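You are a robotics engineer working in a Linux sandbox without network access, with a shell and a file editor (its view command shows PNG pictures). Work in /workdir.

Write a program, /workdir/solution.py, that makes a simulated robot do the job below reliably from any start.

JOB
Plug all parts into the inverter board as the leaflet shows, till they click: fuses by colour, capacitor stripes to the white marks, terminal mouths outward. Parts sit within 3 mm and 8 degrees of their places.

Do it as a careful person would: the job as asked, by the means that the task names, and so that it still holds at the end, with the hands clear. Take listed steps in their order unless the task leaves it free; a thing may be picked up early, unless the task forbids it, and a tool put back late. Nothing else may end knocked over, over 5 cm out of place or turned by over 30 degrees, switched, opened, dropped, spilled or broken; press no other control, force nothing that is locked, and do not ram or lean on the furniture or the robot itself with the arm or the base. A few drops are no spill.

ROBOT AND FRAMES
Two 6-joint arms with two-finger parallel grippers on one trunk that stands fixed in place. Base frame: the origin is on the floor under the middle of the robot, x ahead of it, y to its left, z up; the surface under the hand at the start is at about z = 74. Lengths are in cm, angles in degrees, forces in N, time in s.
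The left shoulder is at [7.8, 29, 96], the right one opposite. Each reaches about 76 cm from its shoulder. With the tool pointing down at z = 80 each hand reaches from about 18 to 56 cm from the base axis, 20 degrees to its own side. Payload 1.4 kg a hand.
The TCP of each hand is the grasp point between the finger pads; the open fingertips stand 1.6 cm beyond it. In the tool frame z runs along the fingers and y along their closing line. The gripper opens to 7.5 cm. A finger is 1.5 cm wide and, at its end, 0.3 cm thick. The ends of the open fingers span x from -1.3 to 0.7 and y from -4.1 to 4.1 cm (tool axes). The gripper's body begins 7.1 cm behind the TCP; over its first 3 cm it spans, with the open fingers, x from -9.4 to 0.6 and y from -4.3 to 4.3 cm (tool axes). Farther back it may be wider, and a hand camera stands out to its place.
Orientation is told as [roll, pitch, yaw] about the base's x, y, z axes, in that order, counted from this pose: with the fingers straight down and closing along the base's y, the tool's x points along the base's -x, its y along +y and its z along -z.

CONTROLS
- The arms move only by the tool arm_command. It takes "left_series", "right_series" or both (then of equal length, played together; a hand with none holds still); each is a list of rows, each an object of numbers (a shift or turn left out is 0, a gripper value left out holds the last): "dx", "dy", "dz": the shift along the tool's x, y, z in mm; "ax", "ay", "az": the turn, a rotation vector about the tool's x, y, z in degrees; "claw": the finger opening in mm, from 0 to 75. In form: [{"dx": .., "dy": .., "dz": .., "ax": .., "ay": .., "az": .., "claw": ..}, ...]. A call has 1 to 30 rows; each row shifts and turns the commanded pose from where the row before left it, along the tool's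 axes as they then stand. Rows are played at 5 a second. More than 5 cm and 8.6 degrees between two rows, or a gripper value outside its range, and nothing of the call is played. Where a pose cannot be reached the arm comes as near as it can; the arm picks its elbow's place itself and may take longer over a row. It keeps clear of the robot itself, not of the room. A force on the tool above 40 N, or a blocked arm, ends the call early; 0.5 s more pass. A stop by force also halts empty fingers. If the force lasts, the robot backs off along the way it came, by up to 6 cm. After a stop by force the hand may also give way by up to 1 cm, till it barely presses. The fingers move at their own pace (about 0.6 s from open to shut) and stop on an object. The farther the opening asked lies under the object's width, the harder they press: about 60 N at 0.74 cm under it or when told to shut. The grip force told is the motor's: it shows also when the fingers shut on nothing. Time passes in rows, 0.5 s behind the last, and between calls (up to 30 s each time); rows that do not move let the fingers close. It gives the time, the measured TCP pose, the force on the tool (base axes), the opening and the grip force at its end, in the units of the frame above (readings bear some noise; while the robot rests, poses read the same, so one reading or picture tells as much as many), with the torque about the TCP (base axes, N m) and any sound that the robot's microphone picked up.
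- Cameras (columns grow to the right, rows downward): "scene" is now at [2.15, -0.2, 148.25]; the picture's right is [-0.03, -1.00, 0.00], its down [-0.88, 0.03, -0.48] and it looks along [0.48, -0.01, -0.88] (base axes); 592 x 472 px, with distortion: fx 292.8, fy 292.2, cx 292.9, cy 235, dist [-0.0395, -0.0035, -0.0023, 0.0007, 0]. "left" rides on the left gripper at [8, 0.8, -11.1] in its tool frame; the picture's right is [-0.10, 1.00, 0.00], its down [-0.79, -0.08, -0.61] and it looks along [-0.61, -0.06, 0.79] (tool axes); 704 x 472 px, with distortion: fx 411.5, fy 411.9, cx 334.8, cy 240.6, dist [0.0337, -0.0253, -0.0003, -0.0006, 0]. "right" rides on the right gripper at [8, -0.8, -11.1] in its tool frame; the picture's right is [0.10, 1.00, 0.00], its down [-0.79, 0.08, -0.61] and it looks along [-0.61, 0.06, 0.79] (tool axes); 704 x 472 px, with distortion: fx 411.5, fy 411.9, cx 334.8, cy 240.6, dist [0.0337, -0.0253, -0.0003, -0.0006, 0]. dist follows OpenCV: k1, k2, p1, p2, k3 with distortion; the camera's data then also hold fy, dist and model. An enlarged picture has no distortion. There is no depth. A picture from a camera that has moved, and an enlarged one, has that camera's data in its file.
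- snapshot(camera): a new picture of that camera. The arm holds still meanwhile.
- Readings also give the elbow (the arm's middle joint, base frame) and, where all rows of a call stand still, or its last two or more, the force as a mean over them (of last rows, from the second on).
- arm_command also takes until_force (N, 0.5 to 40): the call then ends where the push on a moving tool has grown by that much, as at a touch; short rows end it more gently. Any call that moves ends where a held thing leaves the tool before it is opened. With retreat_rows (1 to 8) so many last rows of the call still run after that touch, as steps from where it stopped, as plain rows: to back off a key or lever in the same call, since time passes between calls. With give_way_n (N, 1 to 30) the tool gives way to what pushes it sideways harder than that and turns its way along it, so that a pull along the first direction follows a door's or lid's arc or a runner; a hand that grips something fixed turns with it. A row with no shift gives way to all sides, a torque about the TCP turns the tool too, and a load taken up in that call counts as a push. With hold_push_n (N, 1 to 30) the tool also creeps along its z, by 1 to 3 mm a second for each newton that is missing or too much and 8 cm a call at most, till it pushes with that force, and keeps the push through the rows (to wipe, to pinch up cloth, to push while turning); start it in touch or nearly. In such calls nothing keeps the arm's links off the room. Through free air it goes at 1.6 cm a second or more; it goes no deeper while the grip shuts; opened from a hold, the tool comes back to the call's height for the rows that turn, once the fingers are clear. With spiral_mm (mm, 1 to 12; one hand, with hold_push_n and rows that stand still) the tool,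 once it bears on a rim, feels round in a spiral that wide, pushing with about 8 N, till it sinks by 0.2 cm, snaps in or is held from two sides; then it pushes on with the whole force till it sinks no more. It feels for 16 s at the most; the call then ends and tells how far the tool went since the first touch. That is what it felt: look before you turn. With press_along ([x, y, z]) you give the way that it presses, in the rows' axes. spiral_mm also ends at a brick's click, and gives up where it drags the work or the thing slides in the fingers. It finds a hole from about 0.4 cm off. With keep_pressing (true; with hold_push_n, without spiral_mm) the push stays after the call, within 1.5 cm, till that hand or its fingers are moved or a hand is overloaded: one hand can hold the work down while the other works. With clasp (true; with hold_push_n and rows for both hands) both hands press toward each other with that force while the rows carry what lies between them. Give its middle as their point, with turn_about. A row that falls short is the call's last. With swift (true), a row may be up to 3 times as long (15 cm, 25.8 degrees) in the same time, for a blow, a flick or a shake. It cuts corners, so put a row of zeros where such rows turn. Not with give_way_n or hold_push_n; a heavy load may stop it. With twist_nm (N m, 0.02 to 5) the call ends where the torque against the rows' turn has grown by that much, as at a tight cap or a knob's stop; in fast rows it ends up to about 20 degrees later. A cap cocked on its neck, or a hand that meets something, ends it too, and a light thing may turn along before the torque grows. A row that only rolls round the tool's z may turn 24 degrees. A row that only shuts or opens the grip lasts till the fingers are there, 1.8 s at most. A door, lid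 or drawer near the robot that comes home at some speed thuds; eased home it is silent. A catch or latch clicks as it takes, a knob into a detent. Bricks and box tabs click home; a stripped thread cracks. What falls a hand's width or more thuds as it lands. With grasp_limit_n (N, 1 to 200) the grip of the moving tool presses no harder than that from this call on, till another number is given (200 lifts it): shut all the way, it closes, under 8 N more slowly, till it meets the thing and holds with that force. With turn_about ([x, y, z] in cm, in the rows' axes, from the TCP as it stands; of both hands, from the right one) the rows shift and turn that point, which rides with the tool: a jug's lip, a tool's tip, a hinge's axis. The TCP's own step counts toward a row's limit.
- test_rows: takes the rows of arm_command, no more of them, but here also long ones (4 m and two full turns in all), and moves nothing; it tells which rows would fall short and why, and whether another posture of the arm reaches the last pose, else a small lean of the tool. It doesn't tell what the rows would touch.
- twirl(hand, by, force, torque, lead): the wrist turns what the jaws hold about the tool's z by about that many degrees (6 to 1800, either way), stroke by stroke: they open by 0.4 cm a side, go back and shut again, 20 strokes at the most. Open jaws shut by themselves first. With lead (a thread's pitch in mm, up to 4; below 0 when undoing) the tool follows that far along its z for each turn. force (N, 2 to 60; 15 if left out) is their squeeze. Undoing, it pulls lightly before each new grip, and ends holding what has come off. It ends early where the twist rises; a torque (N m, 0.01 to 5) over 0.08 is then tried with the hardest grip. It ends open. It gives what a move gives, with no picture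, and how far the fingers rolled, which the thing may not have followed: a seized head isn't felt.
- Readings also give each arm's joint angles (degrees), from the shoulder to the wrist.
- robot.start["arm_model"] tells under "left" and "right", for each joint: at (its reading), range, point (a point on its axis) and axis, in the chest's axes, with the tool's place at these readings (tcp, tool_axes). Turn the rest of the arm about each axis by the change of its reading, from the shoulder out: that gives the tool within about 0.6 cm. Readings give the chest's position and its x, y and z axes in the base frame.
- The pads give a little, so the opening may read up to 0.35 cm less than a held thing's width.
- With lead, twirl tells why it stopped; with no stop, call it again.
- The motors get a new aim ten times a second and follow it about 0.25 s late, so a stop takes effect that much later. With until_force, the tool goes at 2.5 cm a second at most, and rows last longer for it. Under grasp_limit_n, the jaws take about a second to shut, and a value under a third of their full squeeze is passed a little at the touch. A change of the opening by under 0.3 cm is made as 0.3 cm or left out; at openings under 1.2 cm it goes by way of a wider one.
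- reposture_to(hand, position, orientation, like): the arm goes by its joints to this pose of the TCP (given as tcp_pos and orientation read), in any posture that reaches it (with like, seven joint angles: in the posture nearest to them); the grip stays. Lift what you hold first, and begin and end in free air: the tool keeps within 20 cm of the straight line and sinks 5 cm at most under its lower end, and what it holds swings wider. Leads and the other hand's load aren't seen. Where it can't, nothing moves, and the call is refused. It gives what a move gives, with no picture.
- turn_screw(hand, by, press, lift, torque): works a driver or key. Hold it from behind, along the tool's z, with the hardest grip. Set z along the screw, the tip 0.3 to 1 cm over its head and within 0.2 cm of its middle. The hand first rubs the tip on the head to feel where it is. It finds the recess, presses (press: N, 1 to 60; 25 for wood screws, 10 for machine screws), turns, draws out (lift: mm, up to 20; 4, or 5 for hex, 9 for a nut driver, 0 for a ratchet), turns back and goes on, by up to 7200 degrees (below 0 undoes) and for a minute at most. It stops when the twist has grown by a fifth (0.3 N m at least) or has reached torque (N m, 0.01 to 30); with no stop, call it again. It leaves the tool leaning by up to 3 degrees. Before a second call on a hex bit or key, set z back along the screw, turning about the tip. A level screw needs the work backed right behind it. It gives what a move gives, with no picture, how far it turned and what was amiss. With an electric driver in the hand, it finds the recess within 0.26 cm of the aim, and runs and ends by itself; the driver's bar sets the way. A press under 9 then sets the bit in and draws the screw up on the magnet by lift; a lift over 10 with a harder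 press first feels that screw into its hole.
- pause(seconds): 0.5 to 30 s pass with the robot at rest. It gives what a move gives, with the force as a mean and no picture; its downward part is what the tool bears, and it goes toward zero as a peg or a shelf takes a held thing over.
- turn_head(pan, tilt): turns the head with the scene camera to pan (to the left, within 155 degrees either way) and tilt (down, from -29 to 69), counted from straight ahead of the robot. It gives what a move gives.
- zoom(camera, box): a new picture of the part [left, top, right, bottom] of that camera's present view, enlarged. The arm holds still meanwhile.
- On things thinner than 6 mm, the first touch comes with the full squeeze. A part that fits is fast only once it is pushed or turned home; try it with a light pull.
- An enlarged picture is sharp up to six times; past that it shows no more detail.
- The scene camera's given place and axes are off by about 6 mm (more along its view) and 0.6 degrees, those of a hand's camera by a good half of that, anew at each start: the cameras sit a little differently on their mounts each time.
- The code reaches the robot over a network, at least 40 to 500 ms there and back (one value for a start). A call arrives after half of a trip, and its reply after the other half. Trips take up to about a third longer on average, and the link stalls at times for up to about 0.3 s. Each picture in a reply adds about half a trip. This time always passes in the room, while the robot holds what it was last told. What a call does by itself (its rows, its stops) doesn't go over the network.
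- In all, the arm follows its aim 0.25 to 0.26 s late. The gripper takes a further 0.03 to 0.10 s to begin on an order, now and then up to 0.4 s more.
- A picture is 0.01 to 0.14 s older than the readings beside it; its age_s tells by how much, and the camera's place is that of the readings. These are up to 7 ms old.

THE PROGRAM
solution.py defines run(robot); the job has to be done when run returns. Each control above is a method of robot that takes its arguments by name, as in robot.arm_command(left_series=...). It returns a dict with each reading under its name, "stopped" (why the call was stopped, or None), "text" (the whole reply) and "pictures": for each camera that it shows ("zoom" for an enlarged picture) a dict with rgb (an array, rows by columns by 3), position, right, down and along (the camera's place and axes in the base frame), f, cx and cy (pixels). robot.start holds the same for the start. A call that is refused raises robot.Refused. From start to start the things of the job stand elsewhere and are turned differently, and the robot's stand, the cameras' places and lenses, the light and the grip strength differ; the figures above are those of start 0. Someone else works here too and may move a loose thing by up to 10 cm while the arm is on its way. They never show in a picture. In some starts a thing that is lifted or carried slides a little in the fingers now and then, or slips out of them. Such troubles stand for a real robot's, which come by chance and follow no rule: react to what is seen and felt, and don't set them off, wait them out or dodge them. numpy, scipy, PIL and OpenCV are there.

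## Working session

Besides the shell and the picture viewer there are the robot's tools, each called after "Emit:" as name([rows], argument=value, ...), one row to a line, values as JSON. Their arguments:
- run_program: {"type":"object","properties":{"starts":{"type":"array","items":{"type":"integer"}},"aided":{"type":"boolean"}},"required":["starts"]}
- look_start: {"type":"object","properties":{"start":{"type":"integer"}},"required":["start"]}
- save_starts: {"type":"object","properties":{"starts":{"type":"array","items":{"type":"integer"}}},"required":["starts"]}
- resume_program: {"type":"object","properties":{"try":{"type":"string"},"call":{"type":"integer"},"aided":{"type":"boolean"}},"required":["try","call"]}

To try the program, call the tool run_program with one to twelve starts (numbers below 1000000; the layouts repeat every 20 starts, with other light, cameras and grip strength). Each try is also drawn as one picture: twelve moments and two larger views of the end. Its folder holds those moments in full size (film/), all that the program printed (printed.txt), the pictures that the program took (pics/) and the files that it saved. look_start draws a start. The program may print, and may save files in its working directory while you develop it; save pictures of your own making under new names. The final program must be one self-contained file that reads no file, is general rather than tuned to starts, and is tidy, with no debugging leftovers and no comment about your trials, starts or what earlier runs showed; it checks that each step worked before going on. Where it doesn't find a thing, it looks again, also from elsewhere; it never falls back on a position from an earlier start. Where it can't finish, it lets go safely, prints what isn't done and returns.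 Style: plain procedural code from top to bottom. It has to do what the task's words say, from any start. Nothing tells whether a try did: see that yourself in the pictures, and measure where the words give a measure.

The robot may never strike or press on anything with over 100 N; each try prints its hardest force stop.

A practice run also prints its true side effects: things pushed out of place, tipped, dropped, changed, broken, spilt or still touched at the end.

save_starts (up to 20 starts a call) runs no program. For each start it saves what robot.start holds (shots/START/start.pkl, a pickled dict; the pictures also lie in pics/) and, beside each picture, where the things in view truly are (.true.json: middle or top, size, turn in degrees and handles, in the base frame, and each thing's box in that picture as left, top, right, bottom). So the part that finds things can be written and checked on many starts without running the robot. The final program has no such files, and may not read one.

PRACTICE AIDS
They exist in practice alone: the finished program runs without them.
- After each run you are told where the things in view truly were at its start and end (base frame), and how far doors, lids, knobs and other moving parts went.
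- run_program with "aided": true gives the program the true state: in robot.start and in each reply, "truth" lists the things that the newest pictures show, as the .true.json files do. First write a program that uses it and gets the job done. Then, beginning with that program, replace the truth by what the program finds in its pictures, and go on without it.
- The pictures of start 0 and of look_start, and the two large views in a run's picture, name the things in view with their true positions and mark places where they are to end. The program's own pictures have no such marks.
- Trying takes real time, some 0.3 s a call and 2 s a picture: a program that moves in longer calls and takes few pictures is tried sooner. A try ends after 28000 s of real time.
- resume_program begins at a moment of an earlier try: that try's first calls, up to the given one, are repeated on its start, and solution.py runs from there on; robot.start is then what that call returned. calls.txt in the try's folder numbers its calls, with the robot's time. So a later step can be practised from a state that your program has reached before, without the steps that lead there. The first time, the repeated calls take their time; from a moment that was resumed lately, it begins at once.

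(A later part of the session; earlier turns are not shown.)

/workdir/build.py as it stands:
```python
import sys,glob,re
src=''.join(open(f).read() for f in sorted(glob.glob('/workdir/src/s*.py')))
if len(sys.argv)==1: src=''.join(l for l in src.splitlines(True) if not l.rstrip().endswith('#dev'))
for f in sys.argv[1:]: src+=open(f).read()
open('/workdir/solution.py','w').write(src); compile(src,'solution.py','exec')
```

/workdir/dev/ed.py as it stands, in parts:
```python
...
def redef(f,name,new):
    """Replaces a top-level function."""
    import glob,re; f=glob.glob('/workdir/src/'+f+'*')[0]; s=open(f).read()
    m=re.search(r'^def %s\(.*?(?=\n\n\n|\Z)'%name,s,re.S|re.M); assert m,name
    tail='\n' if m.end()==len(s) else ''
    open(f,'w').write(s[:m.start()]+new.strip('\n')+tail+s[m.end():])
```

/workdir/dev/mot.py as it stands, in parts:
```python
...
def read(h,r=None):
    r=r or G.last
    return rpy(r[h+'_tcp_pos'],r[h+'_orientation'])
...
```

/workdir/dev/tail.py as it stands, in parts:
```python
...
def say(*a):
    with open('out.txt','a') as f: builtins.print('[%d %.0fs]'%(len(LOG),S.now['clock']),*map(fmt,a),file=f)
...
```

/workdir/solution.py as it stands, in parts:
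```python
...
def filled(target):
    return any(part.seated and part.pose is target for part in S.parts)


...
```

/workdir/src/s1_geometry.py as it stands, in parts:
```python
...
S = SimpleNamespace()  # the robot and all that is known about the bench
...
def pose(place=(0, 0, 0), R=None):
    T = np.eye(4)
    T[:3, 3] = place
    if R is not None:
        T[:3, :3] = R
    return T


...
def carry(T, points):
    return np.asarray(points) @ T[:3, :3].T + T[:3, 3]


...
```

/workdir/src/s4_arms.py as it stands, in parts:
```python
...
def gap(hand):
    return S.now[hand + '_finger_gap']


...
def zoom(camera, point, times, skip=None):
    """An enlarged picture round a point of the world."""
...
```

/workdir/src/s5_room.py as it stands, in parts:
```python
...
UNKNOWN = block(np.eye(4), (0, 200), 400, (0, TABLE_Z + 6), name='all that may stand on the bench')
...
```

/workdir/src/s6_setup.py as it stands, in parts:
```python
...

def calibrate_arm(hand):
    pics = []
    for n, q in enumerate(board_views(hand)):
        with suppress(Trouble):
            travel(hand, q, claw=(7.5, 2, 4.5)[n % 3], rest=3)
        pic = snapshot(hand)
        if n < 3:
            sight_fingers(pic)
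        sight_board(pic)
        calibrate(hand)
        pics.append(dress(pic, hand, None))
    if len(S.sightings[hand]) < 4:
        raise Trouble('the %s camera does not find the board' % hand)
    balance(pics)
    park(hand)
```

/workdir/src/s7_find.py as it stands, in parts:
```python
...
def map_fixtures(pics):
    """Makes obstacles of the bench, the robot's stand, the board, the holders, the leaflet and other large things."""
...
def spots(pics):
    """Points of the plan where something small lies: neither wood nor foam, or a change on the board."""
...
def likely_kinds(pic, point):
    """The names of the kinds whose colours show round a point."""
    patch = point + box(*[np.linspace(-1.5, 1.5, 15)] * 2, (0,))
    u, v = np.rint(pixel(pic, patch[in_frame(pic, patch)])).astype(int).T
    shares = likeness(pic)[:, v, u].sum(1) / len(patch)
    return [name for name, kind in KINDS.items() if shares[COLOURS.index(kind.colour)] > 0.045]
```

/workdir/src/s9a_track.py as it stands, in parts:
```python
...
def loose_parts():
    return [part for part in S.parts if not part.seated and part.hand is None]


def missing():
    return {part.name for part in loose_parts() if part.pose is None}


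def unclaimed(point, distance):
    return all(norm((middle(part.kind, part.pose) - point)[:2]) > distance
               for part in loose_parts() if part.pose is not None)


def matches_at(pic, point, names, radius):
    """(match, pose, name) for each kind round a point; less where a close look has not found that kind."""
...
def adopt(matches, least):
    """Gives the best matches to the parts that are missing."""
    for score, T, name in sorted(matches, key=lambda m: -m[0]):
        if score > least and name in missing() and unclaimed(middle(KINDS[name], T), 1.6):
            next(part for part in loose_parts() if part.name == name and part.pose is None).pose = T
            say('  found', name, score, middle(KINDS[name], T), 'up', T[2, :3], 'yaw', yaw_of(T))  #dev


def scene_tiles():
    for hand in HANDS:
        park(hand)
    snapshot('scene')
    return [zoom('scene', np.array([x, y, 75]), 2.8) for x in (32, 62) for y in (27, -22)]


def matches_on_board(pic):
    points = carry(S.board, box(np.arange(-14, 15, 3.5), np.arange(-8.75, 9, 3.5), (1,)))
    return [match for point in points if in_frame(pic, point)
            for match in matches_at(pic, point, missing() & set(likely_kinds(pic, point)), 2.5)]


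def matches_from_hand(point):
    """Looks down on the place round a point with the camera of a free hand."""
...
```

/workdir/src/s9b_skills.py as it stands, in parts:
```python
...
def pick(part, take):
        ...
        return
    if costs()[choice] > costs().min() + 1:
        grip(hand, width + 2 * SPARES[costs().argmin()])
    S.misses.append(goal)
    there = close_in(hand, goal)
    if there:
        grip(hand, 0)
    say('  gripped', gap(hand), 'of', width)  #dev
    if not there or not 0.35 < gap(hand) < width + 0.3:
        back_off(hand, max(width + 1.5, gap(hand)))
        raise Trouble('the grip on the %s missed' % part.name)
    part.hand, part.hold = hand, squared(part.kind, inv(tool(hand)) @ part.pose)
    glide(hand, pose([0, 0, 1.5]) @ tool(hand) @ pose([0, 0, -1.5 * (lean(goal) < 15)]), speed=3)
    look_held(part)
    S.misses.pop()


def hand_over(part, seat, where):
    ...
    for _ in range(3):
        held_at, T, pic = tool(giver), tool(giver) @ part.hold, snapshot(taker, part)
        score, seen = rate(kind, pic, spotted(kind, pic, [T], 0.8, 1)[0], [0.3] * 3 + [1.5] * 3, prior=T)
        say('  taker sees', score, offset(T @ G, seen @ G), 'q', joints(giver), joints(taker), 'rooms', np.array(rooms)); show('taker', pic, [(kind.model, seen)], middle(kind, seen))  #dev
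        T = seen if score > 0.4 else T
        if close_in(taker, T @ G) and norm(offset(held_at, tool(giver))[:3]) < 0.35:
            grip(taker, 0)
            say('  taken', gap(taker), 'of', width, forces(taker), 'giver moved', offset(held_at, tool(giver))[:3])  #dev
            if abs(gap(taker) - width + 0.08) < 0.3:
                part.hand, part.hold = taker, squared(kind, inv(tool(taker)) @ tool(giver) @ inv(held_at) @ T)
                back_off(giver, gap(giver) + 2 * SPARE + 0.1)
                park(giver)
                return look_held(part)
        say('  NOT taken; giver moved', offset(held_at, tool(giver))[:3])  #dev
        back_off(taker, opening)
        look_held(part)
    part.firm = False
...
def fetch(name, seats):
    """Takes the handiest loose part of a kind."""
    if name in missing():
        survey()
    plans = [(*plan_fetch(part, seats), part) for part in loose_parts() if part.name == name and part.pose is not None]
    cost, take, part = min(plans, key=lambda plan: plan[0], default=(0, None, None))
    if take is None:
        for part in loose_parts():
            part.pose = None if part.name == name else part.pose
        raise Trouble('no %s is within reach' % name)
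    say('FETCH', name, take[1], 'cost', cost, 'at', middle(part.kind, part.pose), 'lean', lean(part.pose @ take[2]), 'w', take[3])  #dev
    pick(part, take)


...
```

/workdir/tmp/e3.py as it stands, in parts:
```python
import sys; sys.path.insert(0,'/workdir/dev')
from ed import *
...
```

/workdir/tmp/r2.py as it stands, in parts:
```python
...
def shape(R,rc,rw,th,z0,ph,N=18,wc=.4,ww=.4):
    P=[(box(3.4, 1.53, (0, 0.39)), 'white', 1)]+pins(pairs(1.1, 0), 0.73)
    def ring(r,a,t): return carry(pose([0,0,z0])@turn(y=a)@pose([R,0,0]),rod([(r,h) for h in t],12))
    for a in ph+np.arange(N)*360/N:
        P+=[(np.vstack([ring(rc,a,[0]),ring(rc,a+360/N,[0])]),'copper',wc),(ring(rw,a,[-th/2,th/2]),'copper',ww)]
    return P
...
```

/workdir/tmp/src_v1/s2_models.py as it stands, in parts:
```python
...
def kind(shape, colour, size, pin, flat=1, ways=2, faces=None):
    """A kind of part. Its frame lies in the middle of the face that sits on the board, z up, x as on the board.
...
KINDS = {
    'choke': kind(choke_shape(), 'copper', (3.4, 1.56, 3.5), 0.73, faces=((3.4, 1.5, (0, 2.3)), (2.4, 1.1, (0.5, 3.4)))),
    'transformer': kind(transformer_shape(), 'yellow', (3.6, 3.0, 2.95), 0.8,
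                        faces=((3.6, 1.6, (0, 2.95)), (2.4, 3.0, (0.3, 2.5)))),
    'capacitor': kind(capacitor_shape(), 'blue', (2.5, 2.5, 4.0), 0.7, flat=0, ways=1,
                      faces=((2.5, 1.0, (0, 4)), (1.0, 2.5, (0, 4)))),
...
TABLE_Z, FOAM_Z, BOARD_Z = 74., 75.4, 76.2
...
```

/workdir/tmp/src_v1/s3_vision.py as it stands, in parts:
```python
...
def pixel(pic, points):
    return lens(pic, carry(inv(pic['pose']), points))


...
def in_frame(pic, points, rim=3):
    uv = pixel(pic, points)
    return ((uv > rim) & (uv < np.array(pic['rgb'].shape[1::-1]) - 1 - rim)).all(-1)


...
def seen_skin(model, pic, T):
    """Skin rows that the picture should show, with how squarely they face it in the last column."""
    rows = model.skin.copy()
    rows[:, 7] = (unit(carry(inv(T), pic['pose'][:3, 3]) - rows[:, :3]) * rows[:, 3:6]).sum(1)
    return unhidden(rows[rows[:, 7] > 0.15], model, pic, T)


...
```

```bash
cd /workdir; cat src/s9a*; cat src/s7*
```

```text
# ---------------------------------------------------------------- keeping track of the loose parts

def loose_parts():
    return [part for part in S.parts if not part.seated and part.hand is None]


def missing():
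    return {part.name for part in loose_parts() if part.pose is None}


def unclaimed(point, distance):
    return all(norm((middle(part.kind, part.pose) - point)[:2]) > distance
               for part in loose_parts() if part.pose is not None)


def matches_at(pic, point, names, radius):
    """(match, pose, name) for each kind round a point; less where a close look has not found that kind."""
    matches = []
    for name in sorted(names):
        score, T = locate(KINDS[name], pic, point, radius)
        if T is not None:
            doubts = sum(n == name and norm(p - middle(KINDS[name], T)) < 2 for n, p in S.refuted)
            matches.append((score - 0.12 * doubts, T, name))
    return matches


def adopt(matches, least):
    """Gives the best matches to the parts that are missing."""
    for score, T, name in sorted(matches, key=lambda m: -m[0]):
        if score > least and name in missing() and unclaimed(middle(KINDS[name], T), 1.6):
            next(part for part in loose_parts() if part.name == name and part.pose is None).pose = T
            say('  found', name, score, middle(KINDS[name], T), 'up', T[2, :3], 'yaw', yaw_of(T))  #dev


def scene_tiles():
    for hand in HANDS:
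        park(hand)
    snapshot('scene')
    return [zoom('scene', np.array([x, y, 75]), 2.8) for x in (32, 62) for y in (27, -22)]


def matches_on_board(pic):
    points = carry(S.board, box(np.arange(-14, 15, 3.5), np.arange(-8.75, 9, 3.5), (1,)))
    return [match for point in points if in_frame(pic, point)
            for match in matches_at(pic, point, missing() & set(likely_kinds(pic, point)), 2.5)]


def matches_from_hand(point):
    """Looks down on the place round a point with the camera of a free hand."""
    for hand in sorted(HANDS, key=lambda h: -SIDE[h] * point[1]):
        views = [] if held_by(hand) else viewpoints(hand, point, (27, 34))
        if len(views):
            park(OTHER[hand])
            travel(hand, min(views, key=lambda q: (tool_at(hand, q) @ mount(hand))[2, 2]), claw=7.5)
            pic = snapshot(hand)
            return matches_on_board(pic) + [
                match for spot in spots([pic]) if unclaimed(spot, 2)
                for match in matches_at(pic, spot, missing() & set(likely_kinds(pic, spot)), 2)]
    return []


def survey():
    """Finds all loose parts anew: with the scene camera, and what that does not show with the hands' cameras."""
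    tiles, matches = scene_tiles(), []
    map_fixtures(tiles)
    for part in loose_parts():
        part.pose = None
    for point in spots(tiles):
        tile = min(tiles, key=lambda pic: abs(pixel(pic, point) / pic['rgb'].shape[1::-1] - 0.5).max())
        names = missing() & set(likely_kinds(tile, point))
        if names:
            matches += matches_at(zoom('scene', point, 6), point, names, 1.8)
    adopt(matches, 0.7)
    if missing():
        say('  missing', missing())  #dev
        matches += matches_on_board(zoom('scene', S.board[:3, 3], 4))
        adopt(matches, 0.7)
    S.fixtures.append(UNKNOWN)
    for x, y in ((24, 0), (24, -28), (24, 28), (42, 0), (54, -26), (54, 26), (56, 0)):
        if missing():
            with suppress(Trouble):
                matches += matches_from_hand(np.array([x, y, TABLE_Z]))
            adopt(matches, 0.7)
    S.fixtures.pop()
    adopt(matches, 0.5)
    say('  survey done; missing', missing())  #dev


def examine(part, hand):
    """Takes a close look at a resting part. Returns whether it lies much as it was known to."""
    known, kind, point = part.pose, part.kind, middle(part.kind, part.pose)
    pic = snapshot(hand)
    score, T = locate(kind, pic, point, 2, known)
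    if T is not None: show('examine', pic, [(kind.model, T)], middle(kind, T)); say('  examine', part.name, score, offset(known, T))  #dev
    others = {p.name for p in loose_parts()} & set(likely_kinds(pic, point)) - {part.name}
    if score < 0.42 or score < 0.7 and any(match > score + 0.05 and norm(middle(KINDS[name], P) - middle(kind, T)) < 1.5
                                           for match, P, name in matches_at(pic, point, others, 2)):
        S.refuted.append((part.name, point))
        part.pose = None
        raise Trouble('the %s is not where it was' % part.name)
    part.pose = T
    return norm(offset(known, T)[3:]) < 16


# ---------------------------------------------------------------- keeping track of a held part
# 'hold' is the part's pose in the tool frame; 'firm' tells that a picture has confirmed it.

def squared(kind, hold):
    """The pose that a part takes when the fingers close on it: centred between them and flat against them."""
    across = hold[1, :3].copy()
    if kind is KINDS['capacitor'] and abs(across[2]) < 0.7:
        across[2] = 0
    else:
        across *= abs(across) == abs(across).max()
    swing = np.cross(hold[:3, :3] @ unit(across), [0, 1, 0])
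    centre = middle(kind, hold)
    return pose(centre * [1, 0, 1], rot(np.degrees(swing / np.sinc(np.arcsin(norm(swing)) / np.pi)))) @ pose(-centre) @ hold


def other_ways(kind):
    """Turns of a part about its own axis that are easily mistaken for each other."""
    angles = range(30, 360, 30) if kind is KINDS['capacitor'] else [180] * (kind.ways == 1)
    return [turn(z=angle) for angle in angles]


def spotted(kind, pic, guesses, radius, keep):
    """The best few of the guessed poses, each shifted by up to so many cm to where the picture shows the part."""
    scale = pic['f'] / norm(pic['pose'][:3, 3] - middle(kind, guesses[0]))
    step = max(2, round(0.12 * scale))
    shifts, found = shift_grid(radius * scale, step), []
    for T in guesses:
        scores = colour_scores(kind, pic, T, shifts) + edge_scores(kind.model, pic, T, shifts, step / 2)
        found.append((scores.max(), swung(pic, T, shifts[scores.argmax()])))
    return [T for _, T in sorted(found, key=lambda f: -f[0])[:keep]]


def check_grip(part):
    if gap(part.hand) < 0.35:
        part.hand = part.pose = None
        raise Trouble('the %s has slipped out' % part.name)


def look_held(part, pic=None):
    """Finds how a part lies in the fingers: as it was believed to, unless it has clearly slid or is turned."""
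    check_grip(part)
    kind, A, known = part.kind, tool(part.hand), squared(part.kind, part.hold)
    pic = dict(pic or snapshot(part.hand), hiders=hiders(part))
    roll, centre = 8 * (kind is KINDS['capacitor']), middle(kind, known)

    def refit(T, shift, tilt):
        sigma = np.array([shift, 0.07, shift, 0.6, tilt, 0.6]) + np.r_[0, 0, 0, roll * abs(known[:3, 2])]
        score, T = rate(kind, pic, A @ squared(kind, inv(A) @ T), sigma, axes=A[:3, :3])
        hold, seen = inv(A) @ T, len(seen_edges(kind.model, pic, T))
        surprise = (norm(middle(kind, hold) - centre) / 0.2) ** 2 + (norm(hold[:3, 2] - known[:3, 2]) / 0.06) ** 2
        turned = norm(hold[:3, 0] - known[:3, 0]) > 0.5
        return score * seen / (seen + 15) - 0.05 * np.log1p(surprise) - 0.04 * turned, score, T

    tilts = [A @ pose(centre, rot([0, tilt, 0])) @ pose(-centre) @ known for tilt in (0, -7, 7, -15, 15, -25, 25)]
    fits = [refit(tilts[0], 0.12, 1.2)]
    fits += [refit(T, 0.3, 4) for T in spotted(kind, pic, tilts[:1], 0.4, 1) + spotted(kind, pic, tilts, 1.1, 3)]
    say('  held', part.name, 'gap', gap(part.hand), *[np.array(f[:2]) for f in fits])  #dev
    best = max(fits, key=lambda f: f[0])
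    if other_ways(kind):
        ways = spotted(kind, pic, [best[2] @ way for way in other_ways(kind)], 0.2, 2)
        say('     ways', *[np.array(refit(T, 0.12, 1.2)[:2]) for T in ways])  #dev
        best = max([best] + [refit(T, 0.12, 1.2) for T in ways], key=lambda f: f[0])
    say('     moved', best[1], offset(part.hold, inv(A) @ best[2]))  #dev
    part.hold, part.firm = inv(A) @ best[2], best[1] > 0.33
    show('held', pic, [(kind.model, best[2])], middle(kind, best[2]))  #dev


# ---------------------------------------------------------------- recognising parts

def colours_at(pic, points):
    points = points[in_frame(pic, points)]
    u, v = np.rint(pixel(pic, points[~hidden(points, pic['pose'][:3, 3], pic['hiders'])])).astype(int).T
    return pic['rgb'][v, u]


def balance(pics):
    """Sets a camera's white balance on the wood before and behind the board."""
    strips = carry(S.board, box(np.arange(-12, 12, 0.5), (-14, -13, -12, -11, 15, 16, 17), (TABLE_Z - BOARD_Z,)))
    wood = np.median(np.vstack([colours_at(pic, strips) for pic in pics] + [WOOD]), axis=0)
    S.balance[pics[0]['camera']] = WOOD / np.float32(wood)


def likeness(pic):
    """How well each pixel matches each colour, from 0 to 1 (colours by rows by columns)."""
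    if 'like' not in pic:
        rgb = cv2.GaussianBlur(pic['rgb'].astype(np.float32), (0, 0), 0.8) * S.balance[pic['camera']] / 255
        hue, saturation, value = cv2.split(cv2.cvtColor(rgb, cv2.COLOR_RGB2HSV))
        channels = ((hue + 60) % 360 - 60, 6), (saturation, 0.09), (value, 0.15)
        pic['like'] = np.array([np.clip(1 - np.max([np.maximum(low - x, x - high) / soft for (x, soft), (low, high)
                                                    in zip(channels, ranges)], axis=0), 0, 1)
                                for ranges in SHADES.values()])
        pic['like'][1][(pic['rgb'][..., 0] > 248) & (rgb[..., 2] > 1.03 * rgb[..., 1]) & (saturation < 0.4)] = 1  # glare
        pic['bare'] = pic['like'][:2].max(0)
    return pic['like']


def colour_scores(kind, pic, T, shifts):
    """How well the part's colours lie on the picture's and end at its outline, for each shift in pixels."""
    skin = seen_skin(kind.model, pic, T)
    if len(skin) < 8:
        return np.zeros(len(shifts))
    skin = skin[::len(skin) // 160 + 1]
    like, colours = likeness(pic).reshape(len(COLOURS), -1), skin[:, 6].astype(int)
    i = shifted_pixels(pic, pixel(pic, carry(T, skin[:, :3])), shifts)
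    sideways = skin[:, 3:6] @ T[2, :3] < 0.5
    inside = np.maximum(like[colours[:, None], i], 0.7 * sideways[:, None] * (1 - pic['bare'].ravel()[i]))
    weight = skin[:, 7] * np.where(sideways, 0.5, 1)
    w, t, h = kind.size
    hull = cv2.convexHull(pixel(pic, carry(T, box(w + 0.4, t + 0.4, (-0.2, h + 0.2)))).astype(np.float32))[:, 0]
    rim = np.vstack([hull + (np.roll(hull, 1, 0) - hull) * share for share in np.arange(0.1, 1, 0.2)])
    i = shifted_pixels(pic, rim, shifts)
    spill = np.maximum(like[COLOURS.index(kind.colour), i], 0.8 - 0.8 * pic['bare'].ravel()[i]).mean(0)
    return weight @ inside / weight.sum() - 0.7 * spill


def floor_at(point):
    """The height of the bench, a holder or the board under a point."""
    return max([TABLE_Z] + [T[2, 3] + half[2] for T, half, name in S.fixtures if name in ('holder', 'board')
                            and (abs(carry(inv(T), point)[:2]) < half[:2]).all()])


def middle(kind, T):
    return carry(T, [0, 0, kind.size[2] / 2])


def resting_poses(kind, floor):
    """The poses in which a part can rest on a floor at the origin, each with a small bonus if it is a likely one."""
    ups = [(0, 0, 0), (180, 0, 0), (90, 0, 0), (0, -90, 0)] + [(-90, 0, 0), (0, 90, 0)] * (kind.ways == 1)
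    ups = [turn(*up) for up in ups]
    if kind is KINDS['capacitor']:
        ups += [turn(y=-90) @ turn(z=roll) for roll in (45, 135, 225, 315)]
    for up in ups:
        stuck = up[2, 2] > 0.9 and abs(floor - FOAM_Z) < 0.1
        T = up @ pose([0, 0, -kind.size[2] / 2])
        height = floor + (kind.size[2] / 2 if stuck else -carry(T, kind.model.corners)[:, 2].min())
        halved = abs(up[2, 2]) > 0.9 and kind.flat == 1
        for yaw in np.arange(-90, 90 if halved else 270, 15):
            yield pose([0, 0, height], S.board[:3, :3] @ rot([0, 0, yaw])) @ T, 0.04 * (stuck or up[2, kind.flat] > 0.9)


def rate(kind, pic, T, sigma, prior=None, axes=None, reaches=(6, 4, 3, 2, 1.5, 1.2)):
    """Fits a part from pose T. Returns how well it then matches the picture (about 1 at best) and its pose."""
    frame = inv(T) @ pose(middle(kind, T), axes)
    T, _, quality = fit(kind.model, [pic], T, sigma, prior, frame, reaches)
    return quality + 0.5 * colour_scores(kind, pic, T, np.zeros((1, 2), int))[0], T


def unlikely(kind, pic, T):
    """A penalty for a pose in which a part would be sunk into what it rests on, hang above it or be mostly hidden."""
    body = placed(T, part_balls(kind)[:27])
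    sunk = -clearance(body, S.fixtures)
    hanging = carry(T, kind.model.corners)[:, 2].min() - floor_at(middle(kind, T))
    unseen = hidden((body[:, :3] + middle(kind, T)) / 2, pic['pose'][:3, 3], pic['hiders']).mean()
    return 0.5 * np.clip(sunk - 0.3, 0, 1) + 0.3 * np.clip(hanging - 0.5, 0, 1) + np.clip(unseen - 0.5, 0, 1)


def locate(kind, pic, point, radius, known=None):
    """Looks for a resting part round a point, first of all as it was known to lie. Returns its match and pose."""
    scale = pic['f'] / norm(pic['pose'][:3, 3] - point)
    step = max(2, round(0.25 * scale))
    shifts, found = shift_grid(radius * scale, step), []
    uv = pixel(pic, point)

    def slid(T, shift):
        return pose(ground(pic, uv + shift, middle(kind, T)[2]) - middle(kind, T)) @ T

    floors = {round(floor_at(ground(pic, uv, z) + shift), 1) for z in (75, 77) for shift in box(3, 3, (0,))}
    guesses = [[] if known is None else [(known, 0.08)]] + [resting_poses(kind, floor) for floor in floors]
    for T, bonus in itertools.chain(*guesses):
        T = slid(T, 0)
        scores = colour_scores(kind, pic, T, shifts)
        if scores.max() > 0.15:
            scores += edge_scores(kind.model, pic, T, shifts, step / 2)
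            T = slid(T, shifts[scores.argmax()])
            found.append((scores.max() + bonus - unlikely(kind, pic, T), bonus, T))
    best = (0, None)
    for _, bonus, T in sorted(found, key=lambda f: -f[0])[:5]:
        score, T = rate(kind, pic, T, [0.6, 0.6, 0.15, 6, 6, 12])
        best = max(best, (score + bonus - unlikely(kind, pic, T), T), key=lambda b: b[0])
    return best


# ---------------------------------------------------------------- surveying the bench
# The plan is a view from above, with x along its rows and y along its columns.

PLAN_STEP = 0.2
PLAN = box(np.arange(12, 88, PLAN_STEP), np.arange(-54, 66, PLAN_STEP), (75.,)).reshape(380, 600, 3)


def plan_of(pics, layer):
    """One layer of each picture, laid together on the plan; not a number where no picture reaches."""
    plan = np.full(PLAN.shape[:2], np.nan, np.float32)
    for pic in pics:
        likeness(pic)
        seen = in_frame(pic, PLAN, 6) & ((PLAN - pic['pose'][:3, 3]) @ pic['pose'][:3, 2] > 5)
        plan[seen] = cv2.remap(layer(pic), pixel(pic, PLAN).astype(np.float32), None, cv2.INTER_LINEAR)[seen]
    return plan


def shaped(mask, operation, size):
    brush = cv2.getStructuringElement(cv2.MORPH_ELLIPSE, (int(size / PLAN_STEP) | 1,) * 2)
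    return cv2.morphologyEx(mask.astype(np.uint8), operation, brush) > 0


def patches(mask, least):
    """The plan's points of each patch of at least so many square cm, the largest first."""
    _, labels, stats, _ = cv2.connectedComponentsWithStats(mask.astype(np.uint8))
    return [PLAN[labels == k] for k in np.argsort(-stats[:, 4]) if k and stats[k, 4] * PLAN_STEP ** 2 > least]


def covered(points):
    """The part of the plan that lies within the outline of these points."""
    cells = np.rint((points[:, :2] - PLAN[0, 0, :2])[:, ::-1] / PLAN_STEP).astype(np.int32)
    return cv2.fillConvexPoly(np.zeros(PLAN.shape[:2], np.uint8), cv2.convexHull(cells), 1) > 0


def shadow(solid, margin=0.):
    """The part of the plan that a box covers, seen from the scene camera."""
    T, half, _ = solid
    rays = carry(T, box(*(2 * (half + [margin, margin, 0])))) - S.lens['scene']['pose'][:3, 3]
    return covered(S.lens['scene']['pose'][:3, 3] + rays * (PLAN[0, 0, 2] - S.lens['scene']['pose'][2, 3]) / rays[:, 2:])


def rectangle(points, z):
    """The pose and the sides of the smallest rectangle round the points; its y is the longer side."""
    place, sides, angle = cv2.minAreaRect(points[:, :2].astype(np.float32))
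    return pose([*place, z], rot([0, 0, angle + 90 * (sides[0] > sides[1])])), sorted(sides)


def map_fixtures(pics):
    """Makes obstacles of the bench, the robot's stand, the board, the holders, the leaflet and other large things."""
    bare = plan_of(pics, lambda pic: pic['bare']) > 0.5
    foam = plan_of(pics, lambda pic: pic['like'][1]) > 0.5
    S.fixtures = [block(np.eye(4), (0, 200), 400, (0, TABLE_Z), name='bench'), STAND,
                  block(S.board, 30.4, 17.8, (-2.2, -0.9), name='base'),
                  block(S.board, 27, 16, (-2.2, 0), name='board')]
    S.fixtures += [block(S.board @ pose([x, 0, 0]), 1.5, 14, (-1, 0.3), name='clamp') for x in (-13.95, 13.95)]
    S.fixtures += [block(S.board @ pose([x, y, 0]), *SOCKETS[name.split()[-1]], (0, z), name='socket')
                   for name, (x, y, z) in itertools.chain(*STEPS) if z]
    for points in patches(shaped(foam, cv2.MORPH_CLOSE, 2), 150):
        T = fit(FOAM, pics, rectangle(points, FOAM_Z)[0], [1, 1, 0.02, 0.1, 0.1, 3], reaches=(6, 5, 4, 3, 2, 1.5))[0]
        S.fixtures.append(block(T, 12.4, 28, (-1.4, 0), name='holder'))
    lit = plan_of([S.lens['scene']], lambda pic: pic['bare'] * pic['rgb'][..., 0]) * S.balance['scene'][0] > 125
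    S.bench = covered(np.vstack(patches(shaped(lit, cv2.MORPH_OPEN, 0.6), 120)))
    S.taken = shadow(S.fixtures[2], 0.15) | shadow(S.fixtures[3])
    large = shaped(shaped(S.bench & ~bare & ~S.taken, cv2.MORPH_CLOSE, 0.6), cv2.MORPH_OPEN, 5.2)
    for points in patches(large, 38):
        outline = cv2.convexHull(points[:, :2].astype(np.float32))[:, 0]
        if outline[:, 0].min() > S.board[0, 3] + 10 and abs(outline[:, 1].mean() - S.board[1, 3]) < 25:
            add_leaflet(outline)
        else:
            T, sides = rectangle(points, TABLE_Z)
            S.fixtures += [block(T, *sides, (0, 2.4), name='thing')] * (sides[1] < 30)
        S.taken |= shaped(covered(points), cv2.MORPH_DILATE, 1)


def add_leaflet(outline):
    """The leaflet stands on that edge of its patch which faces the robot."""
    ends = np.roll(outline, 1, 0)
    k = ((norm(ends - outline)) * ((outline + ends)[:, 0] / 2 < outline[:, 0].min() + 8)).argmax()
    along = unit(ends[k] - outline[k]) * np.sign(ends[k, 1] - outline[k, 1])
    foot = pose([*outline[k], TABLE_Z], np.c_[[along[1], -along[0], 0], [*along, 0], [0, 0, 1]])
    x, y, _ = carry(inv(foot), np.c_[outline, outline[:, 0]]).T
    S.fixtures.append(block(foot @ pose([0.8, 0, 0]) @ turn(y=10), (0, 14), (y[x < 4].min(), y[x < 4].max()), (0, 29),
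                            name='leaflet'))


def spots(pics):
    """Points of the plan where something small lies: neither wood nor foam, or a change on the board."""
    thing = plan_of(pics, lambda pic: np.maximum(1 - pic['bare'], norm(edge_field(pic, 0.5)).reshape(pic['bare'].shape)))
    thing *= S.bench & ~S.taken & ~(shadow(STAND, 0.5) if pics[0]['camera'] == 'scene' else S.taken)
    strength = cv2.GaussianBlur(np.nan_to_num(thing), (0, 0), 0.8 / PLAN_STEP)
    peaks = (strength > 0.45) & (strength == cv2.dilate(strength, np.ones((11, 11))))
    return PLAN[peaks][np.argsort(-strength[peaks])]


def likely_kinds(pic, point):
    """The names of the kinds whose colours show round a point."""
    patch = point + box(*[np.linspace(-1.5, 1.5, 15)] * 2, (0,))
    u, v = np.rint(pixel(pic, patch[in_frame(pic, patch)])).astype(int).T
    shares = likeness(pic)[:, v, u].sum(1) / len(patch)
    return [name for name, kind in KINDS.items() if shares[COLOURS.index(kind.colour)] > 0.045]
```

```bash
cd /workdir; cat > tmp/e1.py <<'EOF'
import sys; sys.path.insert(0,'/workdir/dev'); from ed import *
sub('s2',"(2.4, 1.1, (0.5, 3.4))","(2.6, 1.5, (0, 3.3))")
sub('s9b',"not 0.35 < gap(hand) < width + 0.3","not 0.35 < gap(hand) < width + 0.45")
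sub('s9b',"if abs(gap(taker) - width + 0.08) < 0.3:","if max(width - 0.6, 0.35) < gap(taker) < width + 0.35:")
redef('s9a','survey','''def gone(part, pic):
    """Whether the picture shows bare wood or foam where the part was known to lie."""
    points = carry(part.pose, seen_skin(part.kind.model, pic, part.pose)[:, :3])
    u, v = np.rint(pixel(pic, points[in_frame(pic, points)])).astype(int).T
    return len(u) > 8 and pic['bare'][v, u].mean() > 0.6


def survey(wanted):
    """Looks for the missing parts with the scene camera, and for the wanted kinds also with the hands' cameras."""
    tiles, matches = scene_tiles(), []
    map_fixtures(tiles)

    def tile_of(point):
        return min(tiles, key=lambda pic: abs(pixel(pic, point) / pic['rgb'].shape[1::-1] - 0.5).max())

    for part in loose_parts():
        if part.pose is not None and gone(part, tile_of(part.pose[:3, 3])):
            say('  gone', part.name)  #dev
            part.pose = None
    for point in spots(tiles):
        names = missing() & set(likely_kinds(tile_of(point), point))
        if names and unclaimed(point, 1.8):
            matches += matches_at(zoom('scene', point, 6), point, names, 1.8)
    adopt(matches, 0.65)
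    if missing():
        say('  missing', missing())  #dev
        matches += matches_on_board(zoom('scene', S.board[:3, 3], 4))
        adopt(matches, 0.65)
    S.fixtures.append(UNKNOWN)
    for x, y in ((24, 0), (24, -28), (24, 28), (42, 0), (54, -26), (54, 26), (56, 0)):
        if missing() & wanted:
            with suppress(Trouble):
                matches += matches_from_hand(np.array([x, y, TABLE_Z]))
            adopt(matches, 0.65)
    S.fixtures.pop()
    adopt(matches, 0.5)
    say('  survey done; missing', missing())  #dev
''')
sub('s9b',"""    if name in missing():
        survey()""","""    if name in missing():
        survey({name})""")
sub('s9b',"""            part.pose = None if part.name == name else part.pose
""","""            part.pose = None
""")
sub('s9b',"""        calibrate_arm(hand)
    survey()""","""        calibrate_arm(hand)
    survey(set(KINDS))""")
EOF
python3 tmp/e1.py; cat src/s3* | sed -n 1,60p; cat src/s4*
```

```text
# ---------------------------------------------------------------- fitting shapes to pictures
# A picture carries its camera's pose in the world ('pose') and the solids that hide things in it ('hiders').

def moved(solids, T, grow=0.):
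    back = inv(T)
    return [faces @ back - [0, 0, 0, grow] for faces in solids]


def hidden(points, eye, solids):
    """Which points lie behind one of the convex solids, seen from the eye."""
    if not solids or not len(points):
        return np.zeros(len(points), bool)
    faces = np.vstack(solids).astype(np.float32)
    firsts = np.cumsum([0] + [len(s) for s in solids[:-1]])
    a = faces[:, :3] @ points.T.astype(np.float32) + (faces[:, 3:] + np.float32(0.012))
    b = (faces[:, :3] @ eye + faces[:, 3] + 0.012).astype(np.float32)[:, None]
    t = a / (a - b + np.float32(1e-9))
    enter = np.maximum.reduceat(np.where(a > 0, np.where(b > 0, 2, t), 0), firsts)
    leave = np.minimum.reduceat(np.where(b > 0, t, 1), firsts)
    return (enter < leave).any(0)


def lens(pic, C):
    """Pixels of points given in the camera's frame."""
    depth = np.maximum(C[..., 2], 0.1)
    x, y = C[..., 0] / depth, C[..., 1] / depth
    if 'dist' in pic:
        k1, k2, p1, p2, k3 = pic['dist']
        r = np.minimum(x * x + y * y, 2)
        scale = 1 + r * (k1 + r * (k2 + r * k3))
        x, y = x * scale + 2 * p1 * x * y + p2 * (r + 2 * x * x), y * scale + p1 * (r + 2 * y * y) + 2 * p2 * x * y
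    return np.stack([pic['f'] * x + pic['cx'], pic.get('fy', pic['f']) * y + pic['cy']], -1)


def pixel(pic, points):
    return lens(pic, carry(inv(pic['pose']), points))


def sight(pic, uv):
    """The direction in the world in which a pixel looks."""
    d = np.array([0., 0, 1])
    for _ in range(5):
        d[:2] += (uv - lens(pic, d)) / pic['f']
    return pic['pose'][:3, :3] @ unit(d)


def ground(pic, uv, z):
    """The point at height z that a pixel shows."""
    d = sight(pic, uv)
    return pic['pose'][:3, 3] + d * (z - pic['pose'][2, 3]) / min(d[2], -0.05)


def in_frame(pic, points, rim=3):
    uv = pixel(pic, points)
    return ((uv > rim) & (uv < np.array(pic['rgb'].shape[1::-1]) - 1 - rim)).all(-1)


def unhidden(rows, model, pic, T):


# ---------------------------------------------------------------- readings and calibration
# Each arm has 24 corrections: joint offsets, joint give under load, a nudge of its base and one of its camera.

CORRECTION_MEAN = np.r_[np.zeros(6), 0, 0.05, 0.02, 0.27, 0.15, 0, np.zeros(12)]
CORRECTION_SIGMA = np.r_[0.7, 0.5, 0.5, 2.5, 1.8, 1.5, 0.01, 0.04, 0.04, 0.12, 0.2, 0.01,
                         1.2, 0.7, 0.7, 0.4, 0.5, 0.5, 0.3, 0.3, 0.3, 0.25, 0.25, 0.25]
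BACKLASH = np.array([0.17, 0.07, 0.02, 0.05, 0.05, 0.06])
STIFFNESS = np.array([80, 80, 80, 10, 10, 10])  # N m per radian


def call(name, **arguments):
    try:
        reply = getattr(S.robot, name)(**arguments)
    except S.robot.Refused as refusal:
        raise Trouble('%s was refused: %s' % (name, refusal))
    if 'left_tcp_pos' in reply:
        S.now = reply
    for sound in re.findall(r'\b(snap|pop)\b', ' '.join(re.findall('heard:.*', reply['text']))):
        S.clicked = sound == 'snap'
    return reply


def read_tool(hand):
    R = Rotation.from_euler('xyz', S.now[hand + '_orientation'], degrees=True).as_matrix()
    return pose(S.now[hand + '_tcp_pos'], R @ DOWN)


def gap(hand):
    return S.now[hand + '_finger_gap']


def joints(hand):
    """The joint readings, made finer with the reading of the tool's place."""
    q = np.delete(S.now[hand + '_joint angles'], 2)
    miss = carry(inv(forward(hand, q)), S.now[hand + '_tcp_pos'])
    return q + np.linalg.lstsq(joint_twists(hand, q, np.eye(4))[:3], miss, rcond=0.05)[0]


def loads(hand, q):
    """The torque (N m) that the arm's weight puts on each joint."""
    tool, places, axes = chain(hand, q)
    centres = np.vstack([(places[1:4] + places[2:5]) / 2, places[4], carry(tool, [-3.5, 0, -9])])
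    weights = np.array([0.128, 0.098, 0.044, 0.039, 0.078]) * (np.arange(1, 6) >= np.arange(6)[:, None])
    arms = ((centres - places[:, None]) * weights[..., None]).sum(1)
    return arms[:, 0] * axes[:, 1] - arms[:, 1] * axes[:, 0]


def stand(hand):
    shoulder = pose([6, 30 * SIDE[hand], 96])
    return nudge(shoulder, S.correction[hand][12:18]) @ inv(shoulder)


def mount(hand):
    return nudge(S.mount[hand], S.correction[hand][18:])


def true_joints(hand, q):
    return q + S.correction[hand][:6] + S.correction[hand][6:12] * loads(hand, q)


def settled_joints(hand):
    """The joint readings, less the play that the last motion has taken up."""
    q = joints(hand)
    return q - BACKLASH * S.way[hand]


def tool_at(hand, q):
    return stand(hand) @ forward(hand, true_joints(hand, q))


def tool(hand):
    """Where the tool truly is."""
    return tool_at(hand, settled_joints(hand))


def rough_joints(hand, T):
    """The readings at which the tool is about at T, or at each of a stack of poses."""
    c = S.correction[hand]
    return inverse(hand, inv(stand(hand)) @ T) - c[:6] - c[6:12] * [0, 10, 5.2, 0.4, 0, 0]


def solve(hand, T):
    """The readings at which the tool is truly at T."""
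    q = rough_joints(hand, T)
    return q + inverse(hand, inv(stand(hand)) @ T) - true_joints(hand, q)


def weigh(information, shift, angle):
    """A whitening matrix for a fit, with a floor under its errors."""
    spread = np.linalg.inv(information + 1e-4 * np.eye(6)) + np.diag([shift ** 2] * 3 + [angle ** 2] * 3)
    return np.linalg.cholesky(np.linalg.inv(spread)).T


def calibrate(hand):
    """Fits the arm's corrections to all sightings of the board and of the hand's own fingers."""
    for _ in range(3):
        c = S.correction[hand]
        A, b = [np.diag(1 / CORRECTION_SIGMA)], [(CORRECTION_MEAN - c) / CORRECTION_SIGMA]
        for q, seen, white in S.sightings[hand] + S.finger_sightings[hand]:
            frame = mount(hand) @ seen
            J = np.zeros((6, 24))
            J[:, 18:] = lever(seen)
            if q is None:
                miss = offset(frame, np.eye(4))
            else:
                miss = offset(tool_at(hand, q) @ frame, S.board)
                J[:, :6] = joint_twists(hand, true_joints(hand, q), frame)
                J[:, 6:12] = J[:, :6] * loads(hand, q)
                J[:, 12:18] = lever(inv(pose([6, 30 * SIDE[hand], 96])) @ S.board)
            trust = 1 if _ == 0 else 1 / np.sqrt(1 + norm(white @ miss) ** 2 / 25)
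            A.append(trust * white @ J)
            b.append(trust * white @ miss)
        S.correction[hand] = c + np.linalg.lstsq(np.vstack(A), np.concatenate(b), rcond=None)[0]


def lever(T):
    """How a frame that lies at T in another is nudged by a nudge of that other (6 x 6)."""
    R = T[:3, :3]
    return np.block([[R.T, (np.radians(np.cross(np.eye(3), T[:3, 3])) @ R).T], [np.zeros((3, 3)), R.T]])


# ---------------------------------------------------------------- pictures

def given_pose(pic):
    U, _, V = np.linalg.svd(np.c_[pic['right'], pic['down'], pic['along']])
    return pose(pic['position'], U @ V)


def hiders(skip=None):
    """The hands, the fixtures and the parts that are held or seated, as solids in the world."""
    solids = [s for hand in HANDS for s in moved(hand_solids(gap(hand)), tool(hand), 0.06)]
    solids += [planes(carry(T, box(*(2 * half - 0.1)))) for T, half, name in S.fixtures
               if name in ('stand', 'holder', 'base', 'board', 'socket')]
    for part in S.parts:
        if (part.seated or part.hand) and part is not skip:
            T = tool(part.hand) @ part.hold if part.hand else part.pose
            solids += moved([planes(box(*part.kind.size[:2], (0, part.kind.size[2])))], T, 0.08)
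    return solids


def dress(pic, camera, skip):
    pic = dict(pic, camera=camera, hiders=hiders(skip))
    pic['pose'] = S.scene_fix @ given_pose(pic) if camera == 'scene' else tool(camera) @ mount(camera)
    return pic


def snapshot(camera, skip=None):
    pic = dress(call('snapshot', camera=camera)['pictures'][camera], camera, skip)
    S.lens[camera] = pic
    return pic


def zoom(camera, point, times, skip=None):
    """An enlarged picture round a point of the world."""
    whole = dict(S.lens[camera])
    if camera != 'scene':
        whole['pose'] = tool(camera) @ mount(camera)
    size = np.array(whole['rgb'].shape[1::-1])
    corner = np.clip(pixel(whole, point) - size / times / 2, 0, size - size / times)
    reply = call('zoom', camera=camera, box=[int(v) for v in (*corner, *(corner + size / times))])
    return dress(reply['pictures']['zoom'], camera, skip)


# ---------------------------------------------------------------- moving
# S.aim holds the commanded joints. Friction keeps each joint behind its aim, as a rule by S.lag and just now by S.trail,
# so fine moves aim that far ahead.

def row(step):
    return dict(zip(('dx', 'dy', 'dz', 'ax', 'ay', 'az'), (step * [10, 10, 10, 1, 1, 1]).tolist()))


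def rows_to(hand, aims):
    """Rows that take the commanded pose through the given joint angles."""
    rows, q, A = [], S.aim[hand], forward(hand, S.aim[hand])
    for aim in aims:
        for count in itertools.count(1):
            poses = [A] + [forward(hand, q + (aim - q) * (k + 1) / count) for k in range(count)]
            steps = np.array([offset(a, b) for a, b in zip(poses, poses[1:])])
            if norm(steps[:, :3]).max() < 4 and norm(steps[:, 3:]).max() < 8.4:
                break
        rows += [row(step) for step in steps]
        q, A = aim, poses[-1]
    return rows


def play(hand, aims, claw=None, rest=1, **options):
    """Plays a path of commanded joint angles."""
    aims = [np.clip(aim, LOW + 0.3, HIGH - 0.3) for aim in aims]
    rows = rows_to(hand, aims) + [{'dx': 0.} for _ in range(rest)]
    if claw is not None:
        rows[0]['claw'] = float(np.clip(10 * claw, 0, 75))
    before = joints(hand)
    if aims:
        S.aim[hand], S.trail[hand] = aims[-1], np.zeros(6)
    for first in range(0, len(rows), 30):
        reply = call('arm_command', **{hand + '_series': rows[first:first + 30]}, **options)
        S.adrift[hand] |= 'out of reach' in reply['text']
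        if reply['stopped']:
            for each in HANDS:
                S.aim[each], S.adrift[each] = joints(each), True
            raise Trouble('the %s arm was stopped: %s' % (hand, reply['stopped']))
    q = joints(hand)
    ahead = S.aim[hand] - q
    S.way[hand] = np.where(abs(q - before) > 0.15, np.sign(np.where(abs(ahead) > 0.2, ahead, q - before)), S.way[hand])


def anchor(hand):
    """Makes the commanded pose a known one again. The hand has to be in free air."""
    q = np.clip(joints(hand), LOW + 1, HIGH - 1)
    T = forward(hand, q)
    angles = Rotation.from_matrix(T[:3, :3] @ DOWN).as_euler('xyz', degrees=True)
    with suppress(Trouble):
        call('reposture_to', hand=hand, position=T[:3, 3].tolist(), orientation=angles.tolist(),
             like=np.insert(q, 2, 0).tolist())
        S.adrift[hand] = False
    S.aim[hand] = q


def leading(hand, path):
    """Aims that make the joints follow a path of wanted angles in spite of their friction."""
    path = np.vstack([settled_joints(hand), path])
    way = np.sign(path[-1] - path[0]) * (abs(path[-1] - path[0]) > 0.12)
    lag = np.where(way > 0, *S.lag[hand])
    lag += 0.8 * (S.trail[hand] * way > 0) * (abs(S.trail[hand]) - lag)
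    return list(path + np.where(way == 0, S.way[hand] * BACKLASH, way * (lag + BACKLASH)))


def learn_lag(hand, motion):
    """Notes how far the joints trail their aims after they have turned by so much in free air."""
    q = joints(hand)
    trail = np.clip(S.aim[hand] - q, -2.2, 2.2)
    S.trail[hand] = trail * (abs(motion) > 0.4) * (trail * motion > 0)
    for side, known in zip((1, -1), S.lag[hand]):
        known += 0.2 * (q[2] > 55) * (S.trail[hand] * side > 0) * np.clip(abs(trail) - known, -0.5, 0.5)


def thrust(hand, point, force):
    """How far the aims have to lead the soft joints to press straight down on a point with that force."""
    arms = np.degrees(joint_twists(hand, joints(hand), inv(tool(hand)) @ pose(point))[2]) / 100
    return np.degrees(-force * arms / STIFFNESS)


def glide(hand, goal, speed=2.5, learn=False, push=None, **options):
    """Moves the tool in a straight line to a true pose, at so many cm a second, and then adds a thrust, if any."""
    start, before = tool(hand), joints(hand)
    step = offset(start, goal)
    count = int(max(norm(step[:3]) * 5 / speed, norm(step[3:]) / speed, 1.5) + 0.5)
    aims = leading(hand, [solve(hand, between(start, goal, (k + 1) / count)) for k in range(count)])
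    if push is not None:
        aims += [aims[-1] + push * share for share in (0, 0.33, 0.67, 1)]
    play(hand, aims, **{'rest': 2, **options})
    if learn:
        learn_lag(hand, joints(hand) - before)


def grip(hand, opening, **options):
    play(hand, [], claw=opening, rest=3, **options)
```

```bash
cd /workdir; cat > dev/f1.py <<'EOF'
class Enough(Exception): pass
_run=run
def run(robot):
    t0=time.time(); _fill=fill; _recover=recover; _check=checkpoint; fails=[]; st={}
    def counted():
        _recover(); st['n']+=1
    def check():
        _check()
        if st['n']>=5 or S.now['clock']>st['t']+520: raise Enough
    def limited(name,target):
        if len(fails)>2 or S.now['clock']>3200 or any(t is target for t in fails): return
        st.update(n=0,t=S.now['clock'])
        with suppress(Enough): _fill(name,target)
        say('=====',name,filled(target),'took %.0f'%(S.now['clock']-st['t']),'real %.0f'%(time.time()-t0))
        if not filled(target): fails.append(target)
    globals().update(fill=limited,recover=counted,checkpoint=check)
    try: _run(robot)
    except Exception: say(traceback.format_exc())
EOF
python3 build.py dev/tail.py dev/f1.py; python3 -c "import ast;ast.parse(open('solution.py').read())"
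```

```text
(no output)
```

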